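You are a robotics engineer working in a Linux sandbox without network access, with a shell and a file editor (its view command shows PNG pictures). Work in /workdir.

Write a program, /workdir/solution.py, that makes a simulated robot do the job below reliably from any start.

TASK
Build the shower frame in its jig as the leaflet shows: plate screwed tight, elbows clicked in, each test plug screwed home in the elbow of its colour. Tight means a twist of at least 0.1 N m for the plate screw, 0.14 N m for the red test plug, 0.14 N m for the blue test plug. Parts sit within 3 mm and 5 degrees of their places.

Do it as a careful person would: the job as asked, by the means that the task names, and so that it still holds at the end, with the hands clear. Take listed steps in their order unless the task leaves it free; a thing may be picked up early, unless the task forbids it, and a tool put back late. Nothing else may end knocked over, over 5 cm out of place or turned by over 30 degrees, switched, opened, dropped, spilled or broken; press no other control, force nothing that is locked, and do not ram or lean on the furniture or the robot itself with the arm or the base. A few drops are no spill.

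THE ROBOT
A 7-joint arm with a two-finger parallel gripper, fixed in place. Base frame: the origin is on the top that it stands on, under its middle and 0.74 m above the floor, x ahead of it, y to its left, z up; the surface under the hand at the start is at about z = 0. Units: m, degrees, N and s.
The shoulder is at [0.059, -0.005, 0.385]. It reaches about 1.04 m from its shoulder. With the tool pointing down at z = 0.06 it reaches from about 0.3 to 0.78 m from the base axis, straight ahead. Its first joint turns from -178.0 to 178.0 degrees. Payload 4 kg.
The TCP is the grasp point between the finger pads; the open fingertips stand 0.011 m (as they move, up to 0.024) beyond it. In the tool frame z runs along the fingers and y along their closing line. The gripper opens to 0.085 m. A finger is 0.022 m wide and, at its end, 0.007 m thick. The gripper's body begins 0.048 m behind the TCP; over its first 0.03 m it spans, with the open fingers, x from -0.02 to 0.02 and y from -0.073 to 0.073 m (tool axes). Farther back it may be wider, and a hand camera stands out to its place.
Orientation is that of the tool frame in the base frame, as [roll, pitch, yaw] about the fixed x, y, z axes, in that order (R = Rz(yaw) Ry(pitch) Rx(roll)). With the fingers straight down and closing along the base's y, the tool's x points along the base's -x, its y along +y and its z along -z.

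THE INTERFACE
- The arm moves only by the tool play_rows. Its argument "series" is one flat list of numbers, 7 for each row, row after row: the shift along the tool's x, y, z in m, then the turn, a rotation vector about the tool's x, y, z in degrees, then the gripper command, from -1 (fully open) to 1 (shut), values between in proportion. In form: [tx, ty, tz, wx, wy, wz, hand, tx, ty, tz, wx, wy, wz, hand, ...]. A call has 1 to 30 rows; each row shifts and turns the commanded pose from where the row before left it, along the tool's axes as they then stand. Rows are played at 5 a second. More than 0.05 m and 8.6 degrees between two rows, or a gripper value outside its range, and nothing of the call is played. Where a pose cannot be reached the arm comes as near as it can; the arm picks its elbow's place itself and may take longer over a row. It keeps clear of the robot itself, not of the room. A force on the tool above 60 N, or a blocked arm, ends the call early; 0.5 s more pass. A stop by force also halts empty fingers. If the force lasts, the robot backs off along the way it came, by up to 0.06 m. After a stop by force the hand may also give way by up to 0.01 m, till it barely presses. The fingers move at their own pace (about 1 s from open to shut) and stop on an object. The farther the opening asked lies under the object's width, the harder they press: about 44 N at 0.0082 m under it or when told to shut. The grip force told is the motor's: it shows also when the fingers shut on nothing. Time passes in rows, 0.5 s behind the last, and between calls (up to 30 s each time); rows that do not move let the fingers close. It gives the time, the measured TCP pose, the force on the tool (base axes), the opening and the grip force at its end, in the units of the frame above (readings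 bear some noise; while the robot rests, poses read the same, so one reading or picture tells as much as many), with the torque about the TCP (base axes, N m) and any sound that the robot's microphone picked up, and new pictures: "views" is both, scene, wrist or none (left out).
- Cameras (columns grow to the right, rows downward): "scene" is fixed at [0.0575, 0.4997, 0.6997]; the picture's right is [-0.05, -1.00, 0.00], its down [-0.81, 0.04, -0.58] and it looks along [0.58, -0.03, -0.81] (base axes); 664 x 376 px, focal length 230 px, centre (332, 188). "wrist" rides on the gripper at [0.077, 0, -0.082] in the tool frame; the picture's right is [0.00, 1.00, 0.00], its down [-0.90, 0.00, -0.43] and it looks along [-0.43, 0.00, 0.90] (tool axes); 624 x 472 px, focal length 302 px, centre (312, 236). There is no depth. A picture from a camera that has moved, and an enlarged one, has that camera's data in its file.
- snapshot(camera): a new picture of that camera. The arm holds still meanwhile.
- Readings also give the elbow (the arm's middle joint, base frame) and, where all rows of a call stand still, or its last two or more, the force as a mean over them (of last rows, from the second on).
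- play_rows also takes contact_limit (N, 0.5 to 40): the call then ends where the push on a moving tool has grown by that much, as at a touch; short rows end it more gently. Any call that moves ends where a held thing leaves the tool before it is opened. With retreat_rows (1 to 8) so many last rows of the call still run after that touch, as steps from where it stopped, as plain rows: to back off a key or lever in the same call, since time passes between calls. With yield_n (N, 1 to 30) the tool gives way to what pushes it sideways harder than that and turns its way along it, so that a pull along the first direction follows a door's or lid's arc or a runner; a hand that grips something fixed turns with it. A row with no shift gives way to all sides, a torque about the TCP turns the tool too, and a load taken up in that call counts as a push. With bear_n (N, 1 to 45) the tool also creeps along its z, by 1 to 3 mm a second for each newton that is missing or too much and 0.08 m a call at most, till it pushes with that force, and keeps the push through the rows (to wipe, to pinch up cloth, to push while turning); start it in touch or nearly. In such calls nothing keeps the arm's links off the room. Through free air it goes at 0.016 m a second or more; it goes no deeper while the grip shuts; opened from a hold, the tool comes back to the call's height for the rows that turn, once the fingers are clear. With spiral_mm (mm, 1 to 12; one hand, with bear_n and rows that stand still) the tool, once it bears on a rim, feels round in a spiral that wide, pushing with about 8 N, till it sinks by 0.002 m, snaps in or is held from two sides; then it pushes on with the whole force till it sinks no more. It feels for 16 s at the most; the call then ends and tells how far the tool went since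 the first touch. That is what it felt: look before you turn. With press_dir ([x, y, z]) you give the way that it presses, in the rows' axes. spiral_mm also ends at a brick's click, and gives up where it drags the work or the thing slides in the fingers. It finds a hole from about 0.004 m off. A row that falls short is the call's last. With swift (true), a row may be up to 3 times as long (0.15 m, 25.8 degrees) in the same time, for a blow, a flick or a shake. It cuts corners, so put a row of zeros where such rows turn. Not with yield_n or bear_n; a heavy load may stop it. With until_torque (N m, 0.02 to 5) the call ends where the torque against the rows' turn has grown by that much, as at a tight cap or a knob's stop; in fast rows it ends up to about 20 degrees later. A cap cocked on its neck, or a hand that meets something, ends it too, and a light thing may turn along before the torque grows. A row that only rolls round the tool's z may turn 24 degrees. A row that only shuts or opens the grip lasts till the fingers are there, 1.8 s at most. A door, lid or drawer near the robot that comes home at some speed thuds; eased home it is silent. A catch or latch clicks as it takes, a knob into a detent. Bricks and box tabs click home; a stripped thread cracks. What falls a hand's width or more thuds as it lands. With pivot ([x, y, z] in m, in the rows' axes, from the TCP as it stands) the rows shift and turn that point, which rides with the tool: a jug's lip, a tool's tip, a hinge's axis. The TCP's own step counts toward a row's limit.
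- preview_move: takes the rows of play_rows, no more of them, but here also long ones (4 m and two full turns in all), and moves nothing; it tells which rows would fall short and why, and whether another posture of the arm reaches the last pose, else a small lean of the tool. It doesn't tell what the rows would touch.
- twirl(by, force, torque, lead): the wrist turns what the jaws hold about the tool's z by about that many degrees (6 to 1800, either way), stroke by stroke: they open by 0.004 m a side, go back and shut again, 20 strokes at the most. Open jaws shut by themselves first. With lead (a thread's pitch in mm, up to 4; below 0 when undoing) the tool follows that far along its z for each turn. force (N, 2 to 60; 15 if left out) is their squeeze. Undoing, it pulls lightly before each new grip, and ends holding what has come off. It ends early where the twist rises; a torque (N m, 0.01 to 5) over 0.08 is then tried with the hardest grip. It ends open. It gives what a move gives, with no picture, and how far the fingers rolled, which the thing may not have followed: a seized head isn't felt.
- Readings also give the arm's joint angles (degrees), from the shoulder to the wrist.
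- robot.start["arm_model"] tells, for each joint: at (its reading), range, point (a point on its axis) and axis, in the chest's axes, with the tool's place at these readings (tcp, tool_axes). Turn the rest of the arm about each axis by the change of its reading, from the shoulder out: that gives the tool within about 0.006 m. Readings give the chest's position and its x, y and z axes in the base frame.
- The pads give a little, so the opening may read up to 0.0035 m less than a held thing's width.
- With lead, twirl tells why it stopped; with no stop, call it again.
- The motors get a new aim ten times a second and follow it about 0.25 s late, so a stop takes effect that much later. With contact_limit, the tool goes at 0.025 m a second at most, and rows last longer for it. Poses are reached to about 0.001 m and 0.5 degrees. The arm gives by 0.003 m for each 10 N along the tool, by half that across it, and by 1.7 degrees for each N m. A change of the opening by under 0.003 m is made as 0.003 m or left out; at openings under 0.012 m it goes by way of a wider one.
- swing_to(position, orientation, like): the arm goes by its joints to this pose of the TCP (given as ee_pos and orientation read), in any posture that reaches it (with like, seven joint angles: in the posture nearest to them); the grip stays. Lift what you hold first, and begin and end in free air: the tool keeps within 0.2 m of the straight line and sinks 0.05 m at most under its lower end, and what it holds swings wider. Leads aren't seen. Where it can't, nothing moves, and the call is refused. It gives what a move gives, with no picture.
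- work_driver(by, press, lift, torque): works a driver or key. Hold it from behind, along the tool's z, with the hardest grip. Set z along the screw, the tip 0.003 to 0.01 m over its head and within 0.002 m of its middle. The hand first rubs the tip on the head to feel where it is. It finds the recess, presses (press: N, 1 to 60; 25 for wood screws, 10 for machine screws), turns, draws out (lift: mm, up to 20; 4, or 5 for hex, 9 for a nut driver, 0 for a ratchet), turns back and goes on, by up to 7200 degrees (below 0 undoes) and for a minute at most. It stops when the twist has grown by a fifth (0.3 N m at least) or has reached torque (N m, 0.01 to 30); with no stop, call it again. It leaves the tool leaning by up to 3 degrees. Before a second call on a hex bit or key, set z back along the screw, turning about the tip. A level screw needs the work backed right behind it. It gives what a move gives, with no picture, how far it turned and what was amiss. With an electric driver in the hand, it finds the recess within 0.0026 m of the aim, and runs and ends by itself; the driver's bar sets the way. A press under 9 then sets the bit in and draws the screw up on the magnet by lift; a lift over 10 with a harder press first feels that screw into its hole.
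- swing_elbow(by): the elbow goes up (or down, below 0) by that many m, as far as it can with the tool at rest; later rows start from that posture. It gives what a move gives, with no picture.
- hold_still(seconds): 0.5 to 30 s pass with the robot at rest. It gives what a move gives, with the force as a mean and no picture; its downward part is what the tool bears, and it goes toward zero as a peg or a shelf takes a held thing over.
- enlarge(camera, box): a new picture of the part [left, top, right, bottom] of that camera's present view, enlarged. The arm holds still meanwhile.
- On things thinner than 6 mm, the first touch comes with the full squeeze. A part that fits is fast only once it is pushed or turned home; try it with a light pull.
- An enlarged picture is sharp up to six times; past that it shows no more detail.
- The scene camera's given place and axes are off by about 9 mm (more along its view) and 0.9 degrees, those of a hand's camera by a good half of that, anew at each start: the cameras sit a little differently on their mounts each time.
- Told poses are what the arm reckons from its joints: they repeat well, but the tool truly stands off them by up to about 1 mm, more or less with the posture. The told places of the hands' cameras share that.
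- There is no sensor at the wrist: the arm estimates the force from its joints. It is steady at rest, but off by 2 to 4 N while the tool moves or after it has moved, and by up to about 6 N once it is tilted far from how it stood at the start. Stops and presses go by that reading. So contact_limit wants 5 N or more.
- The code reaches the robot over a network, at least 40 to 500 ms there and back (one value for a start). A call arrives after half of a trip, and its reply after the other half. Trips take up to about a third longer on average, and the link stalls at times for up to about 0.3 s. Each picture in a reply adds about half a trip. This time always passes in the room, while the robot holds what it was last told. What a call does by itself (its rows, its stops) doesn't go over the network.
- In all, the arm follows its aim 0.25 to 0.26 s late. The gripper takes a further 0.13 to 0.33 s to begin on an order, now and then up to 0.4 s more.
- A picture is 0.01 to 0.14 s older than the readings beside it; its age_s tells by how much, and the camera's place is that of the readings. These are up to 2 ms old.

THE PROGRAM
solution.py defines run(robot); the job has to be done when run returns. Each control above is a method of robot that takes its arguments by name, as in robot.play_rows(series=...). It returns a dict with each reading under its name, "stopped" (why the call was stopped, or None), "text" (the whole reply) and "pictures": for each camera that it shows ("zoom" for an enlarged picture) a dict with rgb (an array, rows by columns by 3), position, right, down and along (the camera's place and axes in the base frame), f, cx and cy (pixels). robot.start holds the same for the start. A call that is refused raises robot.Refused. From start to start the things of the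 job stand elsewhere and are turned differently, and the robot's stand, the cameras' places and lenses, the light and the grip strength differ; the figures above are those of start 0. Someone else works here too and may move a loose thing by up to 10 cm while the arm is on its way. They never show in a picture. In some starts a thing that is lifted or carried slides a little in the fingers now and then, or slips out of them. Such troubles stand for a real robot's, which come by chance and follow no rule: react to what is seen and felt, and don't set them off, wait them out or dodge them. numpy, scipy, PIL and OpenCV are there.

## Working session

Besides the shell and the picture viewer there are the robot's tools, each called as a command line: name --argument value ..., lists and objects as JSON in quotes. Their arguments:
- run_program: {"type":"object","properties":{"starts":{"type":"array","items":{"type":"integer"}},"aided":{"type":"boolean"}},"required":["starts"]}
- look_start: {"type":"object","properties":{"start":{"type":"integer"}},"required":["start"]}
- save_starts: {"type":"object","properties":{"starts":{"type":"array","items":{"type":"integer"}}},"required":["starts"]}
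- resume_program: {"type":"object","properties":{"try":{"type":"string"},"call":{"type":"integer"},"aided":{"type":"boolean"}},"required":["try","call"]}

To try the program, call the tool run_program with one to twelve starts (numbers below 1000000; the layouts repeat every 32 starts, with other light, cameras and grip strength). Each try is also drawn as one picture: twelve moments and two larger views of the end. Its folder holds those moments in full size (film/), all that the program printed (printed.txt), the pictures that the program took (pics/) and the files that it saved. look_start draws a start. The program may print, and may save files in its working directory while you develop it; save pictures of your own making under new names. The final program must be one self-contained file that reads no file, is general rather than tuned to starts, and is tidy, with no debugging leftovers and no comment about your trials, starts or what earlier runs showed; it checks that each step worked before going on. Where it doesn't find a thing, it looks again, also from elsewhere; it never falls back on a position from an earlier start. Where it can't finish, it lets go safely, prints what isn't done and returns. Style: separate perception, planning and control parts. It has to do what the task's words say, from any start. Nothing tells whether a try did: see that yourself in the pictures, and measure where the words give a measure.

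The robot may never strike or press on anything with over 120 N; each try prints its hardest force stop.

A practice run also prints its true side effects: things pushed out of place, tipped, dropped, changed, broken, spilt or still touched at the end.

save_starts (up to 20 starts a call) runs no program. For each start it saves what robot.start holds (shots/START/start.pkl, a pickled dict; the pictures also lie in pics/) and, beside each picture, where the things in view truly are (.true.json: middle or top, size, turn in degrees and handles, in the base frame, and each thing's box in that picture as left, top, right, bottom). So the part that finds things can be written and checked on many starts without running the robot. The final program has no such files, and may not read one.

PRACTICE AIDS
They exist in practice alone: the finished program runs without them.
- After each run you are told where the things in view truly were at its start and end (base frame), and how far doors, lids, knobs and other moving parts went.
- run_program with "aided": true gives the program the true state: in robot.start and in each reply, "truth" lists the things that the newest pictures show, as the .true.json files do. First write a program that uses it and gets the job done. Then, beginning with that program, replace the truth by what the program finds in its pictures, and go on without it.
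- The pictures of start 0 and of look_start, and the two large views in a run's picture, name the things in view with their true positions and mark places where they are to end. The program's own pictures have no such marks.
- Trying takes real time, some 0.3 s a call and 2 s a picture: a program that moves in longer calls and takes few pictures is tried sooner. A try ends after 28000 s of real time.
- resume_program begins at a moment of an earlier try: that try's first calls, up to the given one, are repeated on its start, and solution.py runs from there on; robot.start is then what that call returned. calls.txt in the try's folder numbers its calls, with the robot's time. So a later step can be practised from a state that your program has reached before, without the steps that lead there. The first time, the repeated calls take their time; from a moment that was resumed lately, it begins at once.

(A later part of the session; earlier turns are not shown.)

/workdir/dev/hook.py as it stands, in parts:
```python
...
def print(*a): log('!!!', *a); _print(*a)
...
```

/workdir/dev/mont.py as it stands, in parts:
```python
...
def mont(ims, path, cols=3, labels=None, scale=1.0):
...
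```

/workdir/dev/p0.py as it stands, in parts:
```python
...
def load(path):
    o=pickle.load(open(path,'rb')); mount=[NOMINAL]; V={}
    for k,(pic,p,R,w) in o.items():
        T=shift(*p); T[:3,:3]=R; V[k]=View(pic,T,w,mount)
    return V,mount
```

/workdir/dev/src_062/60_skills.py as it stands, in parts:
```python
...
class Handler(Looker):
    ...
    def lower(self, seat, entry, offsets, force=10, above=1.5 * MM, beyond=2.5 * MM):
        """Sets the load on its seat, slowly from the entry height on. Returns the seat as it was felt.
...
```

```bash
cd /workdir && cat > dev/t80.py <<'E'
import pickle, sys, numpy as np
sys.path.insert(0,'dev'); from mont import mont
ims=[];labs=[]
for n in sys.argv[2:]:
    d=pickle.load(open(f'runs/{sys.argv[1]}/{n}.pkl','rb'))
    for k,v in enumerate(d[3]):
        from PIL import Image
        ims.append(Image.fromarray(v[0]['rgb']).resize((416,315))); labs.append(f"{n}.{k} mean{v[0]['rgb'].mean():.0f}")
mont(ims,'/tmp/m1.png',3,labs)
E
python dev/t80.py 067_start288 fit074 fit075 fit076 fit077 fit079 hunt20 fit084 hunt21; cat src/42_grasps.py | sed -n '60,129p'; cat src/34_scene.py | sed -n '120,211p'
```

```text
        tool = (shift(z=1.7 * MM) @ turn(EY, slant - 79) @ tool_down((0, 0, 0), 180)
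                @ shift(aside, 0, depth - fingertip(11 * MM)))
        grasps.append(Grasp(tool, 11 * MM, (5 * MM, 3 * MM), cost))
    return grasps


def upright_screw_grasps():
    return pinches([(0, 0, -2.7, 90, 0)], 11, spares=(4, 3))


def lying_screw_grasps():
    """From above: across the head, or else roughly, closing in any direction on whatever comes between the pads."""
    def bites(grasp):
        """Whether the pads, standing on the ground, reach past the middle of the head or else of the shank."""
        tool, tip = lying_screw(0, 0, 0, 0) @ grasp.tool, fingertip(grasp.width)
        tool[2, 3] -= apply(tool, [(-11 * MM, 0, tip), (11 * MM, 0, tip)])[:, 2].min()
        head, shank = apply(inv(tool) @ lying_screw(0, 0, 0, 0), [(0, 0, 1.5 * MM), (0, 0, -8 * MM)])
        return head[2] < tip - 2 * MM if abs(head[0]) < 10 * MM else shank[2] < tip - 2 * MM

    grasps = pinches([(x, 0, -5.4, 0, abs(x - 1.5) / 10) for x in (1.5, -5, 8)], 11, (0, 15, -15, 30, -30), (5, 3, 2))
    for yaw, aside in itertools.product(range(15, 180, 15), (0, -3, 3, -6, 6, -8.5, 8.5, -10.5, 10.5)):
        sine, cosine = np.sin(np.radians(yaw)), np.cos(np.radians(yaw))
        outline = np.array([(4, 4), (4, -4), (0, 5.4), (0, -5.4), (-16, 2.5), (-16, -2.5)]) @ (-sine, cosine)
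        along, across = np.mean([outline.min(), outline.max()]), aside - 4 * cosine
        spot = across * cosine - along * sine, across * sine + along * cosine, -5.4, yaw, 1.5 + (aside / 8) ** 2
        grasps += [grasp._replace(rough=True) for grasp in pinches([spot], np.ptp(outline), (0, 10, -10, 20, -20), (4, 2))]
    return list(filter(bites, (grasp._replace(tool=turn(EY, -79) @ grasp.tool) for grasp in grasps)))


def elbow_grasps():
    return pinches([(90, 0, 4, 0, 0), (72, 0, 4, 0, 0.5), (50, 0, 4, 0, 1)], 15, LEANS)


def plug_grasps():
    return pinches([(0, 0, 18, 0, 0)], 9.6, LEANS) + pinches([(0, 0, 13, 90, 0.3)], 33.4, LEANS, (7, 4))


def all_round(centre, axis, width, depths, cost=0.0):
    """Grasps that close along an axis through a centre, from all sides, the fingertips at depths beyond it."""
    across = shift(*np.multiply(centre, MM)) @ inv(stood_on(np.array(axis, float))) @ turn(EX, 90)
    return [Grasp(frame @ turn(EY, side) @ shift(z=depth * MM - fingertip(width * MM)), width * MM,
                  (8 * MM, 4 * MM), cost + (depths[0] - depth) / 12) for side in range(0, 360, 15) for depth in depths
            for frame in (across, across @ turn(EX, 180))]


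@functools.cache
def tumbled_grasps(name):
    """Grasps for a part that may lie on any side."""
    def round_part(centre, axis, width, depths, cost=0.0):
        return [grasp for angle in range(0, 180, 20)
                for grasp in all_round(centre, turn(axis, angle)[:3, :3] @ EY, width, depths, cost)]

    if "stud" in name:
        return (all_round((0, 0, 31), EY, 38, (4, -6, -16)) + all_round((0, 0, 31.5), EZ, 63, (8, 0, -7))
                + [grasp for y in (0, -8, 8) for grasp in all_round((0, y, 55), EX, 74, (-2, -5), 0.5)])
    if "noggin" in name:
        return ([grasp for x in (0, -25, 25, -70, 70) for axis, width in ((EY, 45), (EZ, 32))
                 for grasp in all_round((x, 0, 16), axis, width, (6, -1, -7), abs(x) / 25)]
                + [grasp for x, y in itertools.product((-162.2, 162.2), (0, -11, 11))
                   for grasp in all_round((x, y, 8), EX, 15.6, (6, 2, -2), 2)])
    if "plate" in name:
        return all_round((0, 0, 10), EY, 52, (6, 0)) + [
            grasp for y in (-24.9, 24.9)
            for grasp in all_round((0, y, 11), EY, 2.2, (6, 2), 0.5) + all_round((0, y, 9.5), EZ, 19, (12, 6), 1)]
    if "elbow" in name:
        return ([grasp for x in (90, 60, 120) for grasp in round_part((x, 0, 14), EX, 15, (8, 4), abs(x - 90) / 40)]
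                + round_part((0, 0, 30), EZ, 27.6, (6, 0), 1.5))
    return (all_round((0, 0, 28), EY, 9.6, (8, 2, -4)) + all_round((0, 0, 27), EX, 33.4, (8, 2))
            + round_part((0, 0, 14.4), EZ, 32, (8, 3), 0.5) + round_part((0, 0, -1), EZ, 20.6, (6, 2), 1.5)
            + all_round((0, 0, 18.5), EZ, 37, (8, 2, -2), 1))
            on_foot += [pose for _, pose in chart.match(thing.pattern, thing.yaws, self.on_bench, 1)]
        if self.search_from(views, thing, on_foot, 0.7):
            return True
        hull = Hull(views, thing.colours, self.bodies(thing), self.level, centre, span)
        return self.search_from(views, thing, [*on_foot, *hull.poses(thing.shape)], thing.sure + 0.2,
                                lambda pose: 0.28 * hull.fill_at(apply(pose, thing.shape.filling)))

    def search_from(self, views, thing, poses, sure, bonus=lambda pose: 0):
        """Fits a thing freely, starting from each of some rough poses, and keeps the best if that is good enough."""
        others, middle = self.bodies(thing), thing.shape.filling.mean(0)
        levers = np.linalg.norm(np.cross(np.eye(3)[:, None], thing.shape.probes - middle), axis=2).max(1)
        slack = np.r_[8 * MM, 8 * MM, 8 * MM, np.minimum(20, np.degrees(8 * MM / levers))]

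        def settled(pose, scale, effort):
            return fit(thing.shape, pose, views, scale * slack, others, pose @ shift(*middle), effort=effort)

        def is_apart(pose):
            return all(np.mean(shape.distance(apply(inv(place) @ pose, thing.shape.filling)) < 0) < 0.3 for shape, place in others)

        rough = [settled(pose, 1, 120000) for pose in poses if is_apart(pose)]
        rough = sorted(rough, key=lambda found: self.merit(thing, found, views))[-3:]
        fits = [settled(settled(found.pose, 0.6, 120000).pose, 0.2, 9000) for found in rough]
        merits = [self.merit(thing, found, views) + bonus(found.pose) for found in fits]
        thing.pose = fits[np.argmax(merits)].pose if fits and max(merits) > sure else None
        return thing.pose is not None

    def bears(self, points):
        """Which points lie on free bench or on top of a known thing, with room for a screw."""
        def inside(rise, *without):
            return np.any([shape.distance(apply(inv(pose), points + rise * EZ)) < 0 for shape, pose in self.bodies(*without)], axis=0)

        free = self.vacant(points[:, :2]) & (self.pedestal.distance(points + 0.07 * EZ) > 0.02)
        on_top = inside(-5 * MM, self.leaflet, self.driver, *self.plugs.values()) & ~inside(6 * MM)
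        return np.where(points[:, 2] < self.level + 2 * MM, free, on_top)

    def hidden(self, point, eye, *without, radius=0.0):
        """The share of a level patch round a point that lies behind the known things, but for those it belongs to."""
        patch, behind = point + radius * np.array([0 * EX, EX, EY, -EX, -EY]), False
        for shape, pose in self.bodies(*without):
            local = apply(inv(pose), patch)
            distances = shape.distance(local)
            if distances[0] > 2 * MM:
                behind |= (distances > 0) & shape.hides(apply(inv(pose), eye), local)
        return np.mean(behind)

    def specks(self, chart):
        """Spots on a chart at which a screw may lie, the likeliest first."""
        points = chart.specks(self.bodies())
        return list(points[self.bears(points)])

    def ground(self, point):
        """Where a thing that falls from a point comes down."""
        return point - EZ * min(point[2] - self.level, *(shape.entry(apply(inv(pose), point), -pose[2:3, :3])[0]
                                                         for shape, pose in self.bodies(*self.screws)))

    def screw_merit(self, screw, found, views):
        """How well a fit shows a screw: not at all where none can be; the thread of one that lies counts for or against."""
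        spine = apply(found.pose, np.outer((2, -7, -16), EZ) * MM)
        lying, sight = abs(found.pose[2, 2]) < 0.87, unit(views[0].pose[:3, 3] - spine[1])
        gaps = {thing: thing.shape.distance(apply(inv(thing.pose), spine))
                for thing in self.things if thing is not screw and thing.pose is not None}
        borne = min(spine[:, 2].min() - self.level, *(gaps[thing].min() for thing in gaps if thing is not self.leaflet)) < 8 * MM
        sunk = spine[:, 2].min() < self.level - 3 * MM or any(head < 0 or lying and shank < -2.5 * MM for head, shank, _ in gaps.values())
        twin = any(np.linalg.norm(np.cross(sight, other.middle - spine[1])) < 5 * MM for other in self.screws if other in gaps)
        if sunk or twin or not borne:
            return 0
        thread = ramp(max(thread_depth(view, found.pose) for view in views), 0.06, 0.18)
        return found.merit + (0.27 * thread - 0.17 if lying else -0.1)

    def screw_poses(self, screw, point, view):
        """The likeliest poses near a point of a screw that lies there, or stands in a hole, on its tip or on its head."""
        others, ground = self.bodies(screw), shift(*self.ground(point + 6 * MM * EZ))
        starts = [(lying_screw(0, 0, 0, yaw) @ shift(z=5 * MM), (14 * MM, 14 * MM, 0, 0, 0, 11)) for yaw in range(0, 360, 20)]
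        starts += [(shift(x * MM, y * MM) @ pose, (4 * MM, 4 * MM, 2 * MM, 0, 0, 0))
                   for x, y in itertools.product((-9, -3, 3, 9), repeat=2)
                   for pose in (shift(z=7 * MM), shift(z=16 * MM), shift(z=4 * MM) @ turn(EY, 180))]
        fits = [fit(screw.shape, ground @ pose, [view], slack, others, ground, effort=25000) for pose, slack in starts]
        poses = []
        for merit, i in sorted(((self.screw_merit(screw, found, [view]), i) for i, found in enumerate(fits)), reverse=True):
            if merit > 0.3 and all(np.dot(gap(fits[i].pose, pose), (1, MM / 10)) > 3 * MM for pose in poses):
                poses.append(fits[i].pose)
        return poses[:3]

    def confirm_screw(self, screw, poses, views):
        """Fits a screw to all views, from poses that the first shows at an unsure depth. Tells how well it shows."""
        others, sight = self.bodies(screw), unit(views[0].pose[:3, 3] - poses[0][:3, 3])
        starts = [shift(*depth * MM * sight) @ pose for pose in poses for depth in (0, -6, 6, -12, 12)]
        fits = [fit(screw.shape, pose, views, (2 * MM, 2 * MM, 3 * MM, 9, 9, 12), others,
                    shift(*apply(pose, (0, 0, -6 * MM))) @ inv(stood_on(sight)), effort=25000) for pose in starts]
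        merits = [self.screw_merit(screw, found, views) for found in fits]
        screw.pose = fits[np.argmax(merits)].pose
        return max(merits)
```

View /tmp/m1.png

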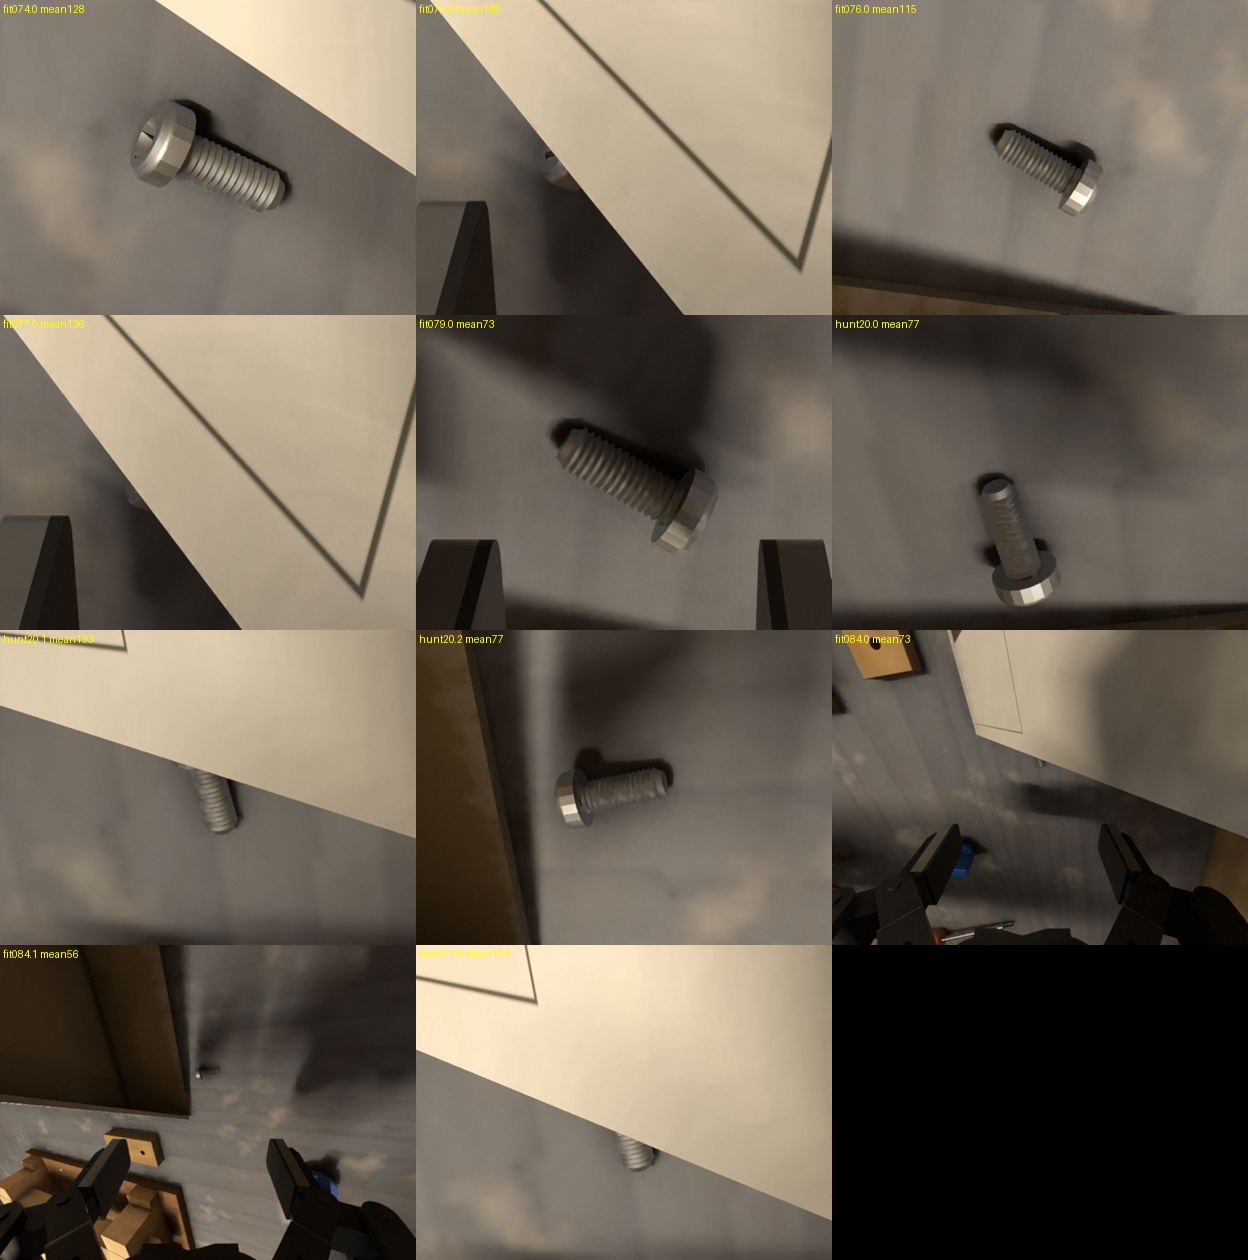

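```bash
cd /workdir && sed -n '100,125p' src/20_parts.py; sed -n '36,50p' src/22_patterns.py; sed -n '1,119p' src/34_scene.py; for d in runs/067_* runs/059_*; do echo "$d $(grep -m1 '^   leaflet' $d/log.txt) | $(grep -m1 -o -E 'leaflet \[[^;]*;' $d/log.txt) | $(grep -m1 '^   screw stand' $d/log.txt)"; done
```

```text
    """The wing runs along x."""
    shape = Shape(1.2).rod((0, 0), 10.3, 2, 0, 12.3, (0,)).rod((0, 0), 16, 2, 12.3, 16.5)
    return shape.box((-16.7, 16.7), (-4.8, 4.8), (16.5, 37))


def leaflet_shape():
    """The leaflet leans back along +x from its foot at the origin."""
    shape = Shape(8).loop([(0, -210, 1), (0, 210, 1), (190, 210, 265), (190, -210, 265)])
    return shape.prism([(0, 0), (195, 0), (195, 267), (188, 267), (0, 3)], 1, -210, 210, edges=False)


def driver_shape():
    """The handle lies round the origin and the shaft runs along +x."""
    shape = Shape().rod((0, 15), 3, 0, 54, 150, ()).rod((0, 15), 15, 0, -35, 5, (), solid=False)
    return shape.box((-54, 54), (-18, 18), (0, 33), False)


def room_shape():
    """The limits of the work area, behind the jig and to its right."""
    shape = Shape().box((450, 2000), (-2000, 2000), (-1000, 2000), False)
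    return shape.box((-2000, 2000), (-2000, -720), (-1000, 2000), False)


def pedestal_shape():
    """The robot's own foot, base plate, column and mast."""
    shape = Shape().box((-120, 124), (-133, 220), (72, 104), False).rod((25, 0), 85, 2, 0, 72, ())


def leaflet_pattern():
    pattern = [patch("paper", 6, 0.5, (4, 8), (-204, 204), (2, 15)),
               patch("paper", 6, -0.5, (-12, -6), (-204, 204), (2, 15))]
    for s in SIDES:
        pattern += [patch("paper", 18, 0.25, (6, 20), (s * 200, s * 205), (3, 2)),
                    patch("paper", 18, -0.25, (6, 20), (s * 215, s * 222), (3, 2))]
    return pattern


def driver_pattern():
    return [patch("orange", 18, 0.35, (-48, -34), (-9, 9)), patch("dark", 18, 0.35, (-22, 22), (-9, 9)),
            patch("orange", 18, 0.35, (34, 48), (-9, 9)), patch("orange", 18, -0.3, (-62, -58), (-9, 9)),
            patch("orange", 18, -0.3, (58, 62), (-9, 9))]


class Thing:
    """Something on the bench, with its pose as last seen."""

    def __init__(self, name, shape, pattern=None, yaws=(0,), slack=(8, 6, 3), spins=(0,), sure=0.38):
        self.name, self.shape, self.pattern, self.yaws, self.spins = name, shape, pattern, yaws, spins
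        self.sure = sure
        self.slack = (slack[0] * MM, slack[1] * MM, 0, 0, 0, slack[2])
        self.pose = self.marks = self.colours = None
        self.size = float(np.ptp(shape.bounds, axis=0).max())
        self.lost = self.riding = False

    @property
    def middle(self):
        return apply(self.pose, np.mean(self.shape.bounds, axis=0))


class Scene:
    """Where the jig, the kit and the things round them are."""

    def __init__(self):
        def board(name, shape, x, y, z, step):
            return Thing(name, shape, wood_pattern(x, y, z), range(-90, 90, step), (12, 7, step + 1))

        self.level, self.bench_colour = 0.0, None
        self.room, self.pedestal = room_shape(), pedestal_shape()
        self.jig = board("jig", jig_shape(), 128, 182, 15, 3)
        self.stand = board("screw stand", stand_shape(), 40, 18, 15, 8)
        self.leaflet = Thing("leaflet", leaflet_shape(), leaflet_pattern(), range(-90, 90, 2), (8, 20, 2))
        self.driver = Thing("screwdriver", driver_shape(), driver_pattern(), range(0, 360, 4), (3, 5, 6), (0, 180), 0.25)
        self.clip_noggin = board("clip noggin", with_clips(noggin_shape()), 170, 22.5, 32, 2)
        self.drilled_noggin = board("drilled noggin", with_inserts(noggin_shape()), 170, 22.5, 32, 2)
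        self.clip_noggin.marks, self.drilled_noggin.marks = with_clips(Shape()), with_inserts(Shape())
        self.studs = [board(f"{which} stud", stud_shape(), 110, 19, 55, 3) for which in ("first", "second")]
        self.plate = Thing("mixer plate", with_rings(plate_shape()), plate_pattern(), range(0, 360, 2), (5, 5, 3))
        self.plate.marks = with_rings(Shape())
        self.elbows = {colour: Thing(f"{colour} elbow", elbow_shape(), elbow_pattern(colour), range(0, 360, 3))
                       for colour in COLOURS}
        self.plugs = {colour: Thing(f"{colour} test plug", plug_shape(), plug_pattern(colour), slack=(6, 6, 14),
                                    spins=range(0, 180, 20)) for colour in COLOURS}
        self.screws = [Thing(f"{which} plate screw", screw_shape()) for which in ("first", "second")]
        self.things = [self.jig, self.leaflet, self.drilled_noggin, self.clip_noggin, *self.studs, self.stand,
                       self.plate, *self.elbows.values(), *self.plugs.values(), self.driver, *self.screws]

    def bodies(self, *without):
        """The (shape, pose) pairs of what stands on the bench."""
        return [(self.pedestal, np.eye(4))] + [(thing.shape, thing.pose) for thing in self.things
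                                               if thing.pose is not None and not thing.riding and thing not in without]

    def loose_near(self, thing, distance):
        """The other things that lie loose on the bench within a distance of one, the nearest first; no screws."""
        def away(other):
            return other.shape.distance(apply(inv(other.pose), [thing.middle]))[0]

        return sorted((other for other in self.things
                       if other not in (thing, self.jig, self.leaflet, *self.screws) and other.pose is not None
                       and not other.riding and away(other) < distance
                       and apply(other.pose, other.shape.probes)[:, 2].min() < self.level + 8 * MM), key=away)

    def chart(self, views, centre=(0.3, 0.05), span=(0.65, 0.9), height=0.0):
        chart = Chart(views, self.level + height, np.subtract(centre, span), np.add(centre, span))
        self.bench_colour = chart.balance(self.bench_colour)
        return chart

    def on_bench(self, spots, margin=0.0):
        """Which spots lie on the bench, and not under the robot's own foot."""
        if self.jig.pose is None:
            return np.linalg.norm(spots, axis=1) < 0.6
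        x, y, _ = apply(inv(self.jig.pose), np.insert(spots, 2, 0, axis=1)).T
        return ((x > margin - 0.4) & (x < 0.41 - margin) & (np.abs(y) < 0.66 - margin)
                & (self.pedestal.distance(np.insert(spots, 2, 0.05, axis=1)) > 0.015))

    def vacant(self, spots, *without, margin=0.0):
        """Which spots lie on the bench and under none of the known things."""
        vacant = self.on_bench(spots, margin)
        for shape, pose in self.bodies(*without)[1:]:
            local = apply(inv(pose), np.insert(spots, 2, 0, axis=1))[:, :2]
            vacant &= np.any((local < shape.bounds[0][:2]) | (local > shape.bounds[1][:2]), axis=1)
        return vacant

    def merit(self, thing, found, views):
        """How well a fit shows. A part's marks count for or against it, where they would be in sight."""
        if not thing.marks:
            return found.merit
        bodies = [*self.bodies(thing), (thing.shape, found.pose)]
        marks = fit(thing.marks, found.pose, views, np.zeros(6), bodies)
        support = 0 if thing is self.plate and rings_swapped(found.pose, views, bodies) else marks.support
        return found.merit + 0.6 * (support - 0.33) * min(1, marks.count / 170)

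    def search(self, chart, thing, sure=0.0):
        """Looks for a thing on a chart and keeps the pose at which its edges show best."""
        matches = chart.match(thing.pattern, thing.yaws, lambda spots: self.vacant(spots, thing), 4)
        others = self.bodies(thing)
        fits = [fit(thing.shape, pose @ turn(EZ, spin), chart.views, thing.slack, others)
                for score, pose in matches if score > 0.6 * matches[0][0] for spin in thing.spins]
        fits = [found for found in fits if found.merit > thing.sure and self.merit(thing, found, chart.views) > sure]
        if thing.marks:
            fits = [fit(thing.marks, found.pose, chart.views, np.zeros(6), others) for found in fits]
            fits = [found for found in fits if found.support > 0.3]
        thing.pose = max(fits, key=lambda found: found.support).pose if fits else None
        if thing.pose is not None and thing.colours is None:
            thing.colours = palette(colour_cells(colours_at(apply(thing.pose, thing.shape.filling), chart.views, others)))
        return thing.pose is not None

    def guess(self, views, thing, centre, span, misses):
        """About where round a point the views show a thing's colours, away from where it was missed twice."""
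        def allowed(cells):
            tries = sum(np.linalg.norm((cells - miss)[:, :2], axis=1) < 0.1 for miss in misses)
            return self.on_bench(cells[:, :2]) & (tries < 2)

        cells = Hull(views, thing.colours, self.bodies(thing), self.level, centre, span, span / 50).likeliest(thing.shape, allowed)
        return cells[np.linalg.norm(cells - cells[0], axis=1) < thing.size].mean(0)

    def search_anyhow(self, views, thing, centre, span):
        """Looks round a point for a thing that may lie on any side, and on top of other things."""
        on_foot = [thing.pose] if self.search(self.chart(views, centre, span + np.full(2, 0.1)), thing) else []
        for height in LEDGES[1:]:
            chart = self.chart(views, centre, span + np.full(2, 0.1), height)
runs/067_start256    leaflet (527.3 161.0 1.0 y-0.03 t0.0)  | leaflet [0.623, 0.16, 0.133] -90.0 t0; |    screw stand (480.1 39.7 1.0 y89.88 t0.0) 
runs/067_start258    leaflet (546.8 216.2 -0.2 y45.03 t0.0)  | leaflet [0.615, 0.282, 0.133] -45.0 t0; |    screw stand (594.5 86.3 -0.2 y-44.86 t0.0) 
runs/067_start278    leaflet (538.5 66.5 1.5 y0.09 t0.0)  | leaflet [0.634, 0.065, 0.133] -90.0 t0; |    screw stand (480.5 -59.7 1.5 y90.17 t0.0) 
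runs/067_start282    leaflet (539.0 -34.4 0.6 y0.02 t0.0)  | leaflet [0.634, -0.035, 0.133] -90.0 t0; |    screw stand (480.6 -160.0 0.6 y90.02 t0.0) 
runs/067_start288    leaflet (527.1 160.7 1.5 y-0.01 t0.0)  | leaflet [0.623, 0.16, 0.133] -90.0 t0; |    screw stand (282.3 641.1 1.5 y-18.33 t0.0) 
runs/067_start290    leaflet (549.6 216.2 -1.2 y45.11 t0.0)  | leaflet [0.615, 0.283, 0.133] -45.0 t0; |    screw stand (595.6 86.6 -1.2 y-44.87 t0.0) 
runs/067_start310    leaflet (539.1 64.7 -0.4 y-0.12 t0.0)  | leaflet [0.634, 0.065, 0.133] -90.0 t0; |    screw stand (480.3 -60.8 -0.4 y-90.09 t0.0) 
runs/067_start320    leaflet (528.0 161.7 0.4 y-0.11 t0.0)  | leaflet [0.623, 0.16, 0.133] -90.0 t0; |    screw stand (216.2 649.9 0.4 y-19.23 t0.0) 
runs/067_start322    leaflet (548.7 214.7 0.1 y45.02 t0.0)  | leaflet [0.615, 0.283, 0.133] -45.0 t0; |    screw stand (594.3 85.2 0.1 y-45.04 t0.0) 
runs/067_start342    leaflet (539.0 65.0 0.5 y-0.03 t0.0)  | leaflet [0.634, 0.065, 0.133] -90.0 t0; |    screw stand (480.1 -60.0 0.5 y90.09 t0.0) 
runs/067_start352    leaflet (527.5 162.1 -0.6 y-0.04 t0.0)  | leaflet [0.623, 0.16, 0.133] -90.0 t0; |    screw stand (480.5 39.7 -0.6 y89.76 t0.0) 
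runs/067_start354    leaflet (546.6 212.6 0.9 y44.92 t0.0)  | leaflet [0.615, 0.282, 0.133] -45.0 t0; |    screw stand (592.2 84.0 0.9 y-45.00 t0.0) 
runs/059_start214    leaflet (538.0 67.0 1.7 y0.14 t0.0)  |  |    screw stand (480.0 -59.9 1.7 y90.13 t0.0) 
runs/059_start215    leaflet (536.3 117.8 1.8 y0.18 t0.0)  |  |    screw stand (478.8 -8.9 1.8 y90.20 t0.0) 
runs/059_start216    leaflet (540.2 -2.2 0.3 y-0.07 t0.0)  |  |    screw stand (481.2 -159.4 0.3 y90.18 t0.0) 
runs/059_start227    leaflet (532.9 254.8 -0.5 y0.05 t0.0)  |  |    screw stand (480.7 40.3 -0.5 y90.06 t0.0) 
runs/059_start228    leaflet (539.9 167.1 -0.9 y-0.16 t0.0)  |  |    screw stand (480.8 39.9 -0.9 y90.04 t0.0) 
runs/059_start229    leaflet (526.9 242.9 0.2 y-0.96 t0.0)  |  |    screw stand (480.0 40.1 0.2 y89.88 t0.0) 
runs/059_start230    leaflet (536.4 308.4 0.4 y1.20 t0.0)  |  |    screw stand (481.7 139.6 0.4 y90.21 t0.0) 
runs/059_start231    leaflet (540.2 168.8 -2.2 y-0.01 t0.0)  |  |    screw stand (264.9 682.5 -2.2 y-24.66 t0.0) 
runs/059_start232    leaflet (538.9 167.0 1.1 y-0.00 t0.0)  |  |    screw stand (480.3 40.0 1.1 y-90.21 t0.0) 
runs/059_start233    leaflet (524.7 275.2 -0.1 y1.59 t0.0)  |  |    screw stand (480.0 140.6 -0.1 y90.10 t0.0) 
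runs/059_start234    leaflet (520.6 194.6 1.7 y-1.16 t0.0)  |  |    screw stand (479.8 39.7 1.7 y89.90 t0.0) 
runs/059_start235    leaflet (541.5 222.5 0.6 y0.25 t0.0)  |  |    screw stand (480.4 39.6 0.6 y89.85 t0.0) 
```

```bash
cd /workdir && cat src/30_perception.py | sed -n '95,252p'; cat dev/S.py | head -60
```

```text
    def open_pixels(self, others=(), floor=-np.inf):
        """A mask of the pixels left free by the hand, and by the (shape, pose) pairs where they rise over a floor."""
        mask = np.full(self.rgb.shape[:2], 255, np.uint8)
        for shape, pose, rim in [(self.hand, self.tool, 12)] + [(*other, 4) for other in others]:
            for corners in (apply(pose, corners) for corners in shape.corners):
                pixels, depth = self.project(corners)
                if shape is self.hand or depth.min() > 0.02 and corners[:, 2].max() > floor:
                    hull = cv2.convexHull(pixels.clip(-5000, 5000).round().astype(np.int32))
                    cv2.polylines(cv2.fillConvexPoly(mask, hull, 0), [hull], True, 0, rim)
        return mask

    def box_round(self, points):
        """The part of the picture to enlarge so as to see these points in detail."""
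        pixels = self.project(points)[0]
        low, high = pixels.min(0), pixels.max(0)
        size = self.size * np.clip(((high - low + 16) / self.size).max(), 1 / 6, 1)
        corner = np.clip((low + high - size) / 2, 0, self.size - size)
        return [int(v) for v in (*corner, *(corner + size))]

    def edges_across(self, pixels, normals, reach):
        """Offsets (in pixels) and strengths (0 to 1) of the edges that cross each normal."""
        steps = np.arange(-reach - 2, reach + 3, dtype=np.float32)
        profile = 0
        for aside in (-1.5, 0, 1.5):
            at = (pixels + aside * normals[:, ::-1] * (-1, 1))[:, None] + steps[:, None] * normals[:, None]
            profile = profile + self.tone(at) / 3
        slope = np.linalg.norm(profile[:, 2:] - profile[:, :-2], axis=2)
        before, here, after = slope[:, :-2], slope[:, 1:-1], slope[:, 2:]
        peak = (here > before) & (here >= after)
        offsets = steps[2:-2] + peak * 0.5 * (before - after) / np.where(peak, before - 2 * here + after, -1)
        strengths = peak * here ** 2 / (here ** 2 + 0.6 ** 2)
        best = np.argsort(-strengths, axis=1)[:, :12]
        pad = ((0, 0), (0, 12 - best.shape[1]))
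        return np.pad(np.take_along_axis(offsets, best, 1), pad), np.pad(np.take_along_axis(strengths, best, 1), pad)


def looks_the_same(before, after, point, radius):
    """Whether the level patch round a point shows the same pattern in two views."""
    steps = np.linspace(-2.2 * radius, 2.2 * radius, 81)
    grid = point + np.stack([*np.meshgrid(steps, steps), np.zeros((81, 81))], axis=-1).reshape(-1, 3)
    patches = [view.tone(view.project(grid)[0].reshape(81, 81, 2)).mean(2) for view in (before, after)]
    a, b = [cv2.GaussianBlur(patch, (0, 0), 0.8) - cv2.GaussianBlur(patch, (0, 0), 3) for patch in patches]
    return cv2.matchTemplate(a, b[22:59, 22:59], cv2.TM_CCOEFF_NORMED).max() > 0.55


def thread_depth(view, pose):
    """How plainly a view shows the ridges of a thread all along the shank of a screw at some pose."""
    axis, middle = pose[:3, 2], apply(pose, (0, 0, -8.5 * MM))
    side = unit(np.cross(axis, view.pose[:3, 3] - middle))
    along, across = (part[..., None] * MM for part in np.meshgrid(np.arange(-6, 6, 0.125), np.linspace(-2, 2, 9)))
    points = middle + along * axis + across * side + np.sqrt((2.85 * MM) ** 2 - across ** 2) * np.cross(side, axis)
    tones = view.tone(view.project(points.reshape(-1, 3))[0].reshape(9, -1, 2)).mean(2)
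    tones = ndimage.gaussian_filter(tones, (0.7, 1))
    rises, falls = (ndimage.maximum_filter1d(s * (tones[:, 4:] - tones[:, :-4]), 10) for s in SIDES)
    return float(np.percentile(np.minimum(rises, falls).clip(0).mean(0), 30))


def match_features(views):
    """Rows of two view numbers and the two rays along which they see the same spot."""
    sift, found, pairs = cv2.SIFT_create(1800, contrastThreshold=0.01, enable_precise_upscale=True), [], []
    for view in views:
        spots, codes = sift.detectAndCompute(cv2.cvtColor(view.rgb, cv2.COLOR_RGB2GRAY), view.open_pixels())
        found.append((view.rays([spot.pt for spot in spots]), codes))
    for i, j in itertools.combinations(range(len(views)), 2):
        for best, second in cv2.BFMatcher().knnMatch(found[i][1], found[j][1], k=2):
            if best.distance < 0.72 * second.distance:
                pairs.append((i, j, *found[i][0][best.queryIdx], *found[j][0][best.trainIdx]))
    return np.array(pairs).reshape(-1, 8)


class Fit(collections.namedtuple("Fit", "pose support count")):
    @property
    def merit(self):
        """The support, made less if only a few edge points were in sight."""
        return self.support * min(1, self.count / 170)


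def gather_edges(shape, pose, views, frame, reach, others, free):
    """For each edge point in sight: its motion per change of the frame, nearby edges, and a pixel's size."""
    rows = []
    for view in views:
        eye = apply(inv(pose), view.pose[:3, 3])
        points, tangents = shape.outline_from(eye)
        seen = ~shape.hides(eye, points)
        points, tangents = apply(pose, points[seen]), tangents[seen] @ pose[:3, :3].T
        seen = np.ones(len(points), bool) if free else view.shows(points, [*others, *view.carried(shape)])
        sight = unit(points - view.pose[:3, 3])
        seen &= np.linalg.norm(np.cross(sight, tangents), axis=1) > 0.3
        if seen.sum() < 3:
            continue
        points, normals = points[seen], unit(np.cross(sight[seen], tangents[seen]))
        pixels, depth = view.project(points)
        along = unit(view.project(points + 0.1 * MM * tangents[seen])[0] - pixels)
        across = along[:, ::-1] * (-1, 1)
        pixel = 0.1 * MM / np.sum((view.project(points + 0.1 * MM * normals)[0] - pixels) * across, axis=1)
        across, pixel = across * np.sign(pixel)[:, None], np.abs(pixel)
        offsets, strengths = view.edges_across(pixels, across, int(np.clip(reach / np.median(pixel), 4, 90)))
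        motion = np.c_[normals @ frame[:3, :3], np.cross(points - frame[:3, 3], normals) @ frame[:3, :3]]
        rows.append((motion, offsets * pixel[:, None], strengths, pixel))
    return [np.concatenate(part) for part in zip(*rows)]


def grid_steps(spans, blur):
    return np.where(spans > blur, np.ceil(spans / blur), 0).astype(int)


def search_grid(motion, offsets, strengths, slack, levers, blur):
    """The change within the slack that lays the most edge points on edges."""
    counts = grid_steps(slack * levers, blur)
    pick = np.unique(np.linspace(0, len(motion) - 1, 500 if np.prod(2 * counts + 1) < 10000 else 250).astype(int))
    axes = [np.linspace(-s, s, 2 * n + 1) if n else [0] for s, n in zip(slack, counts)]
    grid = np.stack(np.meshgrid(*axes, indexing="ij"), axis=-1).reshape(-1, 6).astype(np.float32)
    rates = motion[pick].T.astype(np.float32) / np.float32(blur / 2)
    half = int((np.abs(grid).max(0) @ np.abs(rates)).max()) + 1
    apart = (offsets[pick, None, :] - (np.arange(-half, half + 1) * blur / 2)[None, :, None]) / blur
    table = (strengths[pick, None, :] * np.exp(-0.5 * apart ** 2)).max(2).astype(np.float32)
    middles = np.arange(len(pick), dtype=np.float32) * table.shape[1] + np.float32(half + 0.5)
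    scores = np.concatenate([table.take((grid[i:i + 500] @ rates + middles).astype(np.int32)).mean(1)
                             for i in range(0, len(grid), 500)])
    return grid[np.argmax(scores - 0.004 * np.sum((grid / slack.clip(1e-9)) ** 2, axis=1))].astype(float)


def fit(shape, pose, views, slack, others=(), frame=None, free=False, effort=9000):
    """Moves a shape till its edges lie on those in the views.

    slack tells how far it may be off: three shifts and three turns (degrees) in the frame, which is the
    shape's own unless given. The support is the share of the edge points in sight that found an edge.
    """
    frame = pose if frame is None else frame
    slack = np.r_[slack[:3], np.radians(slack[3:])]
    arms = apply(inv(frame) @ pose, np.vstack([shape.points, *[rod[0] for rod in shape.rods]]))
    levers = np.r_[1, 1, 1, [np.delete(np.abs(arms), i, 1).max() for i in range(3)]]
    loose, total, window = slack > 0, np.zeros(6), slack.copy()
    for _ in range(6):
        place = frame @ twist(total)
        span = np.linalg.norm(window * levers)
        edges = gather_edges(shape, place @ inv(frame) @ pose, views, place, span + 1 * MM, others, free)
        if not edges:
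            return Fit(pose, 0.0, 0)
        motion, offsets, strengths, pixel = edges
        fine = np.hypot(0.7 * pixel, 0.15 * MM)
        blur = max(np.median(fine), (window * levers).max() / 12)
        while np.prod(2 * grid_steps(window * levers, blur) + 1) > effort:
            blur *= 1.1
        change = search_grid(motion, offsets, strengths, window, levers, blur)
        for width in np.geomspace(blur, blur / 3, 6):
            width = np.maximum(fine, width)
            pull = strengths * np.exp(-0.5 * ((offsets - (motion @ change)[:, None]) / width[:, None]) ** 2)
            nearest = np.take_along_axis(offsets, pull.argmax(1)[:, None], 1)[:, 0]
            weights, prior = pull.max(1) / width ** 2 / 4, 1 / slack[loose] ** 2
            normal = motion[:, loose].T @ (motion[:, loose] * weights[:, None]) + np.diag(prior)
            change[loose] = np.linalg.solve(normal, motion[:, loose].T @ (weights * nearest) - prior * total[loose])
        total += change
        if blur <= np.median(fine) and np.abs(change * levers).max() < np.median(fine):
            break
        window = np.minimum(window, (2.5 * blur if blur > np.median(fine) else 0) / levers)
    return Fit(frame @ twist(total) @ inv(frame) @ pose, float(pull.max(1).mean()), len(pixel))
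import glob,pickle,time,sys,json
exec(''.join(open(f).read() for f in sorted(glob.glob('/workdir/src/*.py'))))
from mont import mont
np.set_printoptions(suppress=True,linewidth=170,precision=2)
def survey_of(path,cache={}):
    import os
    cam=Camera(); V=[View(p,T,w,cam) for p,T,w in pickle.load(open(path+'/survey.pkl','rb'))]
    if os.path.exists(path+'/cal.pkl'): cam.mount,z=pickle.load(open(path+'/cal.pkl','rb'))
    else: z=cam.calibrate(V); pickle.dump((cam.mount,z),open(path+'/cal.pkl','wb'))
    return V,z
def overlay(v,items,others=(),free=False):
    im=np.ascontiguousarray(v.rgb.copy())
    for sh,pose in items:
        eye=apply(inv(pose),v.pose[:3,3]); P,T=sh.outline_from(eye); P=apply(pose,P[~sh.hides(eye,P)])
        uv=v.project(P)[0]; ok=v.shows(P,others) if not free else np.all((uv>3)&(uv<v.size-4),1)
        for p in uv[ok]: im[int(round(p[1])),int(round(p[0]))]=(0,255,0); im[int(round(p[1])),int(round(p[0]))+1]=(0,255,0)
    return im
def truth(n):
    T=[]
    for c in ('scene','wrist'):
        for t in json.load(open(f'/workdir/shots/{n%32}/pics/000_{c}.true.json'))['things']:
            if not any(t['name']==u['name'] and t['centre']==u['centre'] for u in T): T.append(t)
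    return T
def load_fit(run,k):
    name,p0,p1,vs,mount,slack,frame,poses=pickle.load(open(glob.glob(f'/workdir/runs/{run}*/fit{k:03d}.pkl')[0],'rb'))
    cam=Camera(); cam.mount=mount; sc=Scene(); by={t.name:t for t in sc.things}
    for n,p in poses.items(): by[n].pose=p
    V=[View(p,T,w,cam,l and Load(by[l[0]],l[1],w)) for p,T,w,l in vs]
    return by.get(name),p0,p1,V,sc
def grid(ims,cols,w=400,path='/tmp/a.png'):
    from PIL import Image
    ims=[cv2.resize(im,(w,int(w*0.756)),interpolation=cv2.INTER_AREA) for im in ims]
    while len(ims)%cols: ims.append(ims[0]*0)
    Image.fromarray(np.vstack([np.hstack(ims[i:i+cols]) for i in range(0,len(ims),cols)])).save(path)
def load_state(run,i):
    st=pickle.load(open(glob.glob(f'/workdir/runs/{run}*/state{i:02d}.pkl')[0],'rb'))
    sc=Scene(); by={t.name:t for t in sc.things}
    for n,p,ip in st['things']: by[n].pose=p
    sc.studs=[by[n] for n in st['studs']]
    sc.__dict__.update(st['scene']); r=Reach.__new__(Reach); r.__dict__.update(st['reach'])
    return st,sc,Planner(r,sc)
_load_state=load_state
BASE,LAYOUTS=pickle.load(open('/workdir/dev/layouts.pkl','rb'))
def scene_of(level,poses):
    sc=Scene(); sc.level=level
    for t in sc.things: t.pose=None if poses.get(t.name) is None else poses[t.name].copy()
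    sc.studs.sort(key=lambda s:s.pose[:3,3]@sc.jig.pose[:3,1]); r=Reach.__new__(Reach); r.__dict__.update(BASE['reach'])
    return dict(BASE),sc,Planner(r,sc)
def load_state(run,i):
    if i==1 and run in LAYOUTS: return scene_of(*LAYOUTS[run])
    if glob.glob(f'/workdir/runs/{run}*/state{i:02d}.pkl'): return _load_state(run,i)
    name,p0,p1,vs,mount,slack,frame,poses=next(d for d in (pickle.load(open(f,'rb')) for f in sorted(glob.glob(f'/workdir/runs/{run}*/fit*.pkl'))[::-1]) if d[-1])
    return scene_of(LAYOUTS[run][0],dict(poses,**{name:p1}))
def state_at_end(run):
    import re
    st,sc,pl=load_state(run,99); by={t.name:t for t in sc.things}
    if glob.glob(f'/workdir/runs/{run}*/state99.pkl'): return st,sc,pl
    s=open(f'/workdir/runs/{run}/log.txt').read(); s=s[s.rindex('\n==='):]
    for n,x,y,z,w,t,m in re.findall(r' hunt ([a-z ]+?) [(FN].*?\n found \((\S+) (\S+) (\S+) y(\S+) t(\S+)\) middle \[(.*?)\]',s,re.S):
        th=by[n]; m=np.array(m.split(),float)*MM; c=np.mean(th.shape.bounds,axis=0)
```

```bash
cd /workdir && cmp solution.py dev/good_062.py && echo same && wc -l solution.py src/*.py && grep -n "def leaflet_shape" -A25 src/20_parts.py && grep -n -i "leaflet" src/*.py | head -80
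```

```text
same
  2735 solution.py
   249 src/10_geometry.py
   163 src/20_parts.py
    50 src/22_patterns.py
   252 src/30_perception.py
   113 src/32_finding.py
   132 src/33_tumbled.py
   211 src/34_scene.py
   438 src/40_planning.py
   129 src/42_grasps.py
   110 src/50_control.py
   475 src/60_skills.py
   413 src/70_job.py
  5470 total
105:def leaflet_shape():
106-    """The leaflet leans back along +x from its foot at the origin."""
107-    shape = Shape(8).loop([(0, -210, 1), (0, 210, 1), (190, 210, 265), (190, -210, 265)])
108-    return shape.prism([(0, 0), (195, 0), (195, 267), (188, 267), (0, 3)], 1, -210, 210, edges=False)
109-
110-
111-def driver_shape():
112-    """The handle lies round the origin and the shaft runs along +x."""
113-    shape = Shape().rod((0, 15), 3, 0, 54, 150, ()).rod((0, 15), 15, 0, -35, 5, (), solid=False)
114-    return shape.box((-54, 54), (-18, 18), (0, 33), False)
115-
116-
117-def room_shape():
118-    """The limits of the work area, behind the jig and to its right."""
119-    shape = Shape().box((450, 2000), (-2000, 2000), (-1000, 2000), False)
120-    return shape.box((-2000, 2000), (-2000, -720), (-1000, 2000), False)
121-
122-
123-def pedestal_shape():
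124-    """The robot's own foot, base plate, column and mast."""
125-    shape = Shape().box((-120, 124), (-133, 220), (72, 104), False).rod((25, 0), 85, 2, 0, 72, ())
126-    return shape.rod((60, 0), 52, 2, 104, 440, ()).rod((-40, 175), 45, 2, 104, 900, ())
127-
128-
129-def fingertip(opening):
130-    """How far the fingertips stand beyond the TCP at an opening."""
src/20_parts.py:105:def leaflet_shape():
src/20_parts.py:106:    """The leaflet leans back along +x from its foot at the origin."""
src/22_patterns.py:38:def leaflet_pattern():
src/34_scene.py:30:        self.leaflet = Thing("leaflet", leaflet_shape(), leaflet_pattern(), range(-90, 90, 2), (8, 20, 2))
src/34_scene.py:43:        self.things = [self.jig, self.leaflet, self.drilled_noggin, self.clip_noggin, *self.studs, self.stand,
src/34_scene.py:57:                       if other not in (thing, self.jig, self.leaflet, *self.screws) and other.pose is not None
src/34_scene.py:152:        on_top = inside(-5 * MM, self.leaflet, self.driver, *self.plugs.values()) & ~inside(6 * MM)
src/34_scene.py:181:        borne = min(spine[:, 2].min() - self.level, *(gaps[thing].min() for thing in gaps if thing is not self.leaflet)) < 8 * MM
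src/40_planning.py:158:                 for other, girth in ((scene.room, (0.12, 0.06)), (scene.leaflet.shape, (0.06, 0.085))) if shape is other]
src/70_job.py:4:# The job, in the leaflet's order
```

```bash
cd /workdir && ls shots | head -50 && python - <<'E'
import json,glob
for f in sorted(glob.glob('shots/*/pics/*scene*.true.json'))[:4]:
    d=json.load(open(f))
    things = d if isinstance(d,list) else d.get('things',d)
    for t in things:
        if 'leaflet' in json.dumps(t).lower()[:120]:
            print(f,t)
E
```

```text
0
1
10
11
12
13
14
15
16
17
18
19
2
20
21
22
23
24
25
26
27
28
29
3
30
31
4
5
6
7
8
9
shots/0/pics/000_scene.true.json {'name': 'leaflet', 'centre': [0.623, 0.16, 0.133], 'size': [0.42, 0.193, 0.265], 'yaw': -90.0, 'tilt': 0, 'foot_top_z': [0.0, 0.265], 'box': [359, 109, 492, 198]}
shots/1/pics/000_scene.true.json {'name': 'leaflet', 'centre': [0.634, 0.165, 0.133], 'size': [0.42, 0.193, 0.265], 'yaw': -90.0, 'tilt': 0, 'foot_top_z': [0.0, 0.265], 'box': [161, 34, 292, 196]}
shots/10/pics/000_scene.true.json {'name': 'leaflet', 'centre': [0.616, 0.195, 0.133], 'size': [0.42, 0.193, 0.265], 'yaw': -91.0, 'tilt': 0, 'foot_top_z': [0.0, 0.265], 'box': [0, 102, 265, 376]}
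shots/11/pics/000_scene.true.json {'name': 'leaflet', 'centre': [0.637, 0.224, 0.133], 'size': [0.42, 0.193, 0.265], 'yaw': -90.0, 'tilt': 0, 'foot_top_z': [0.0, 0.265], 'box': [283, 10, 442, 152]}
```

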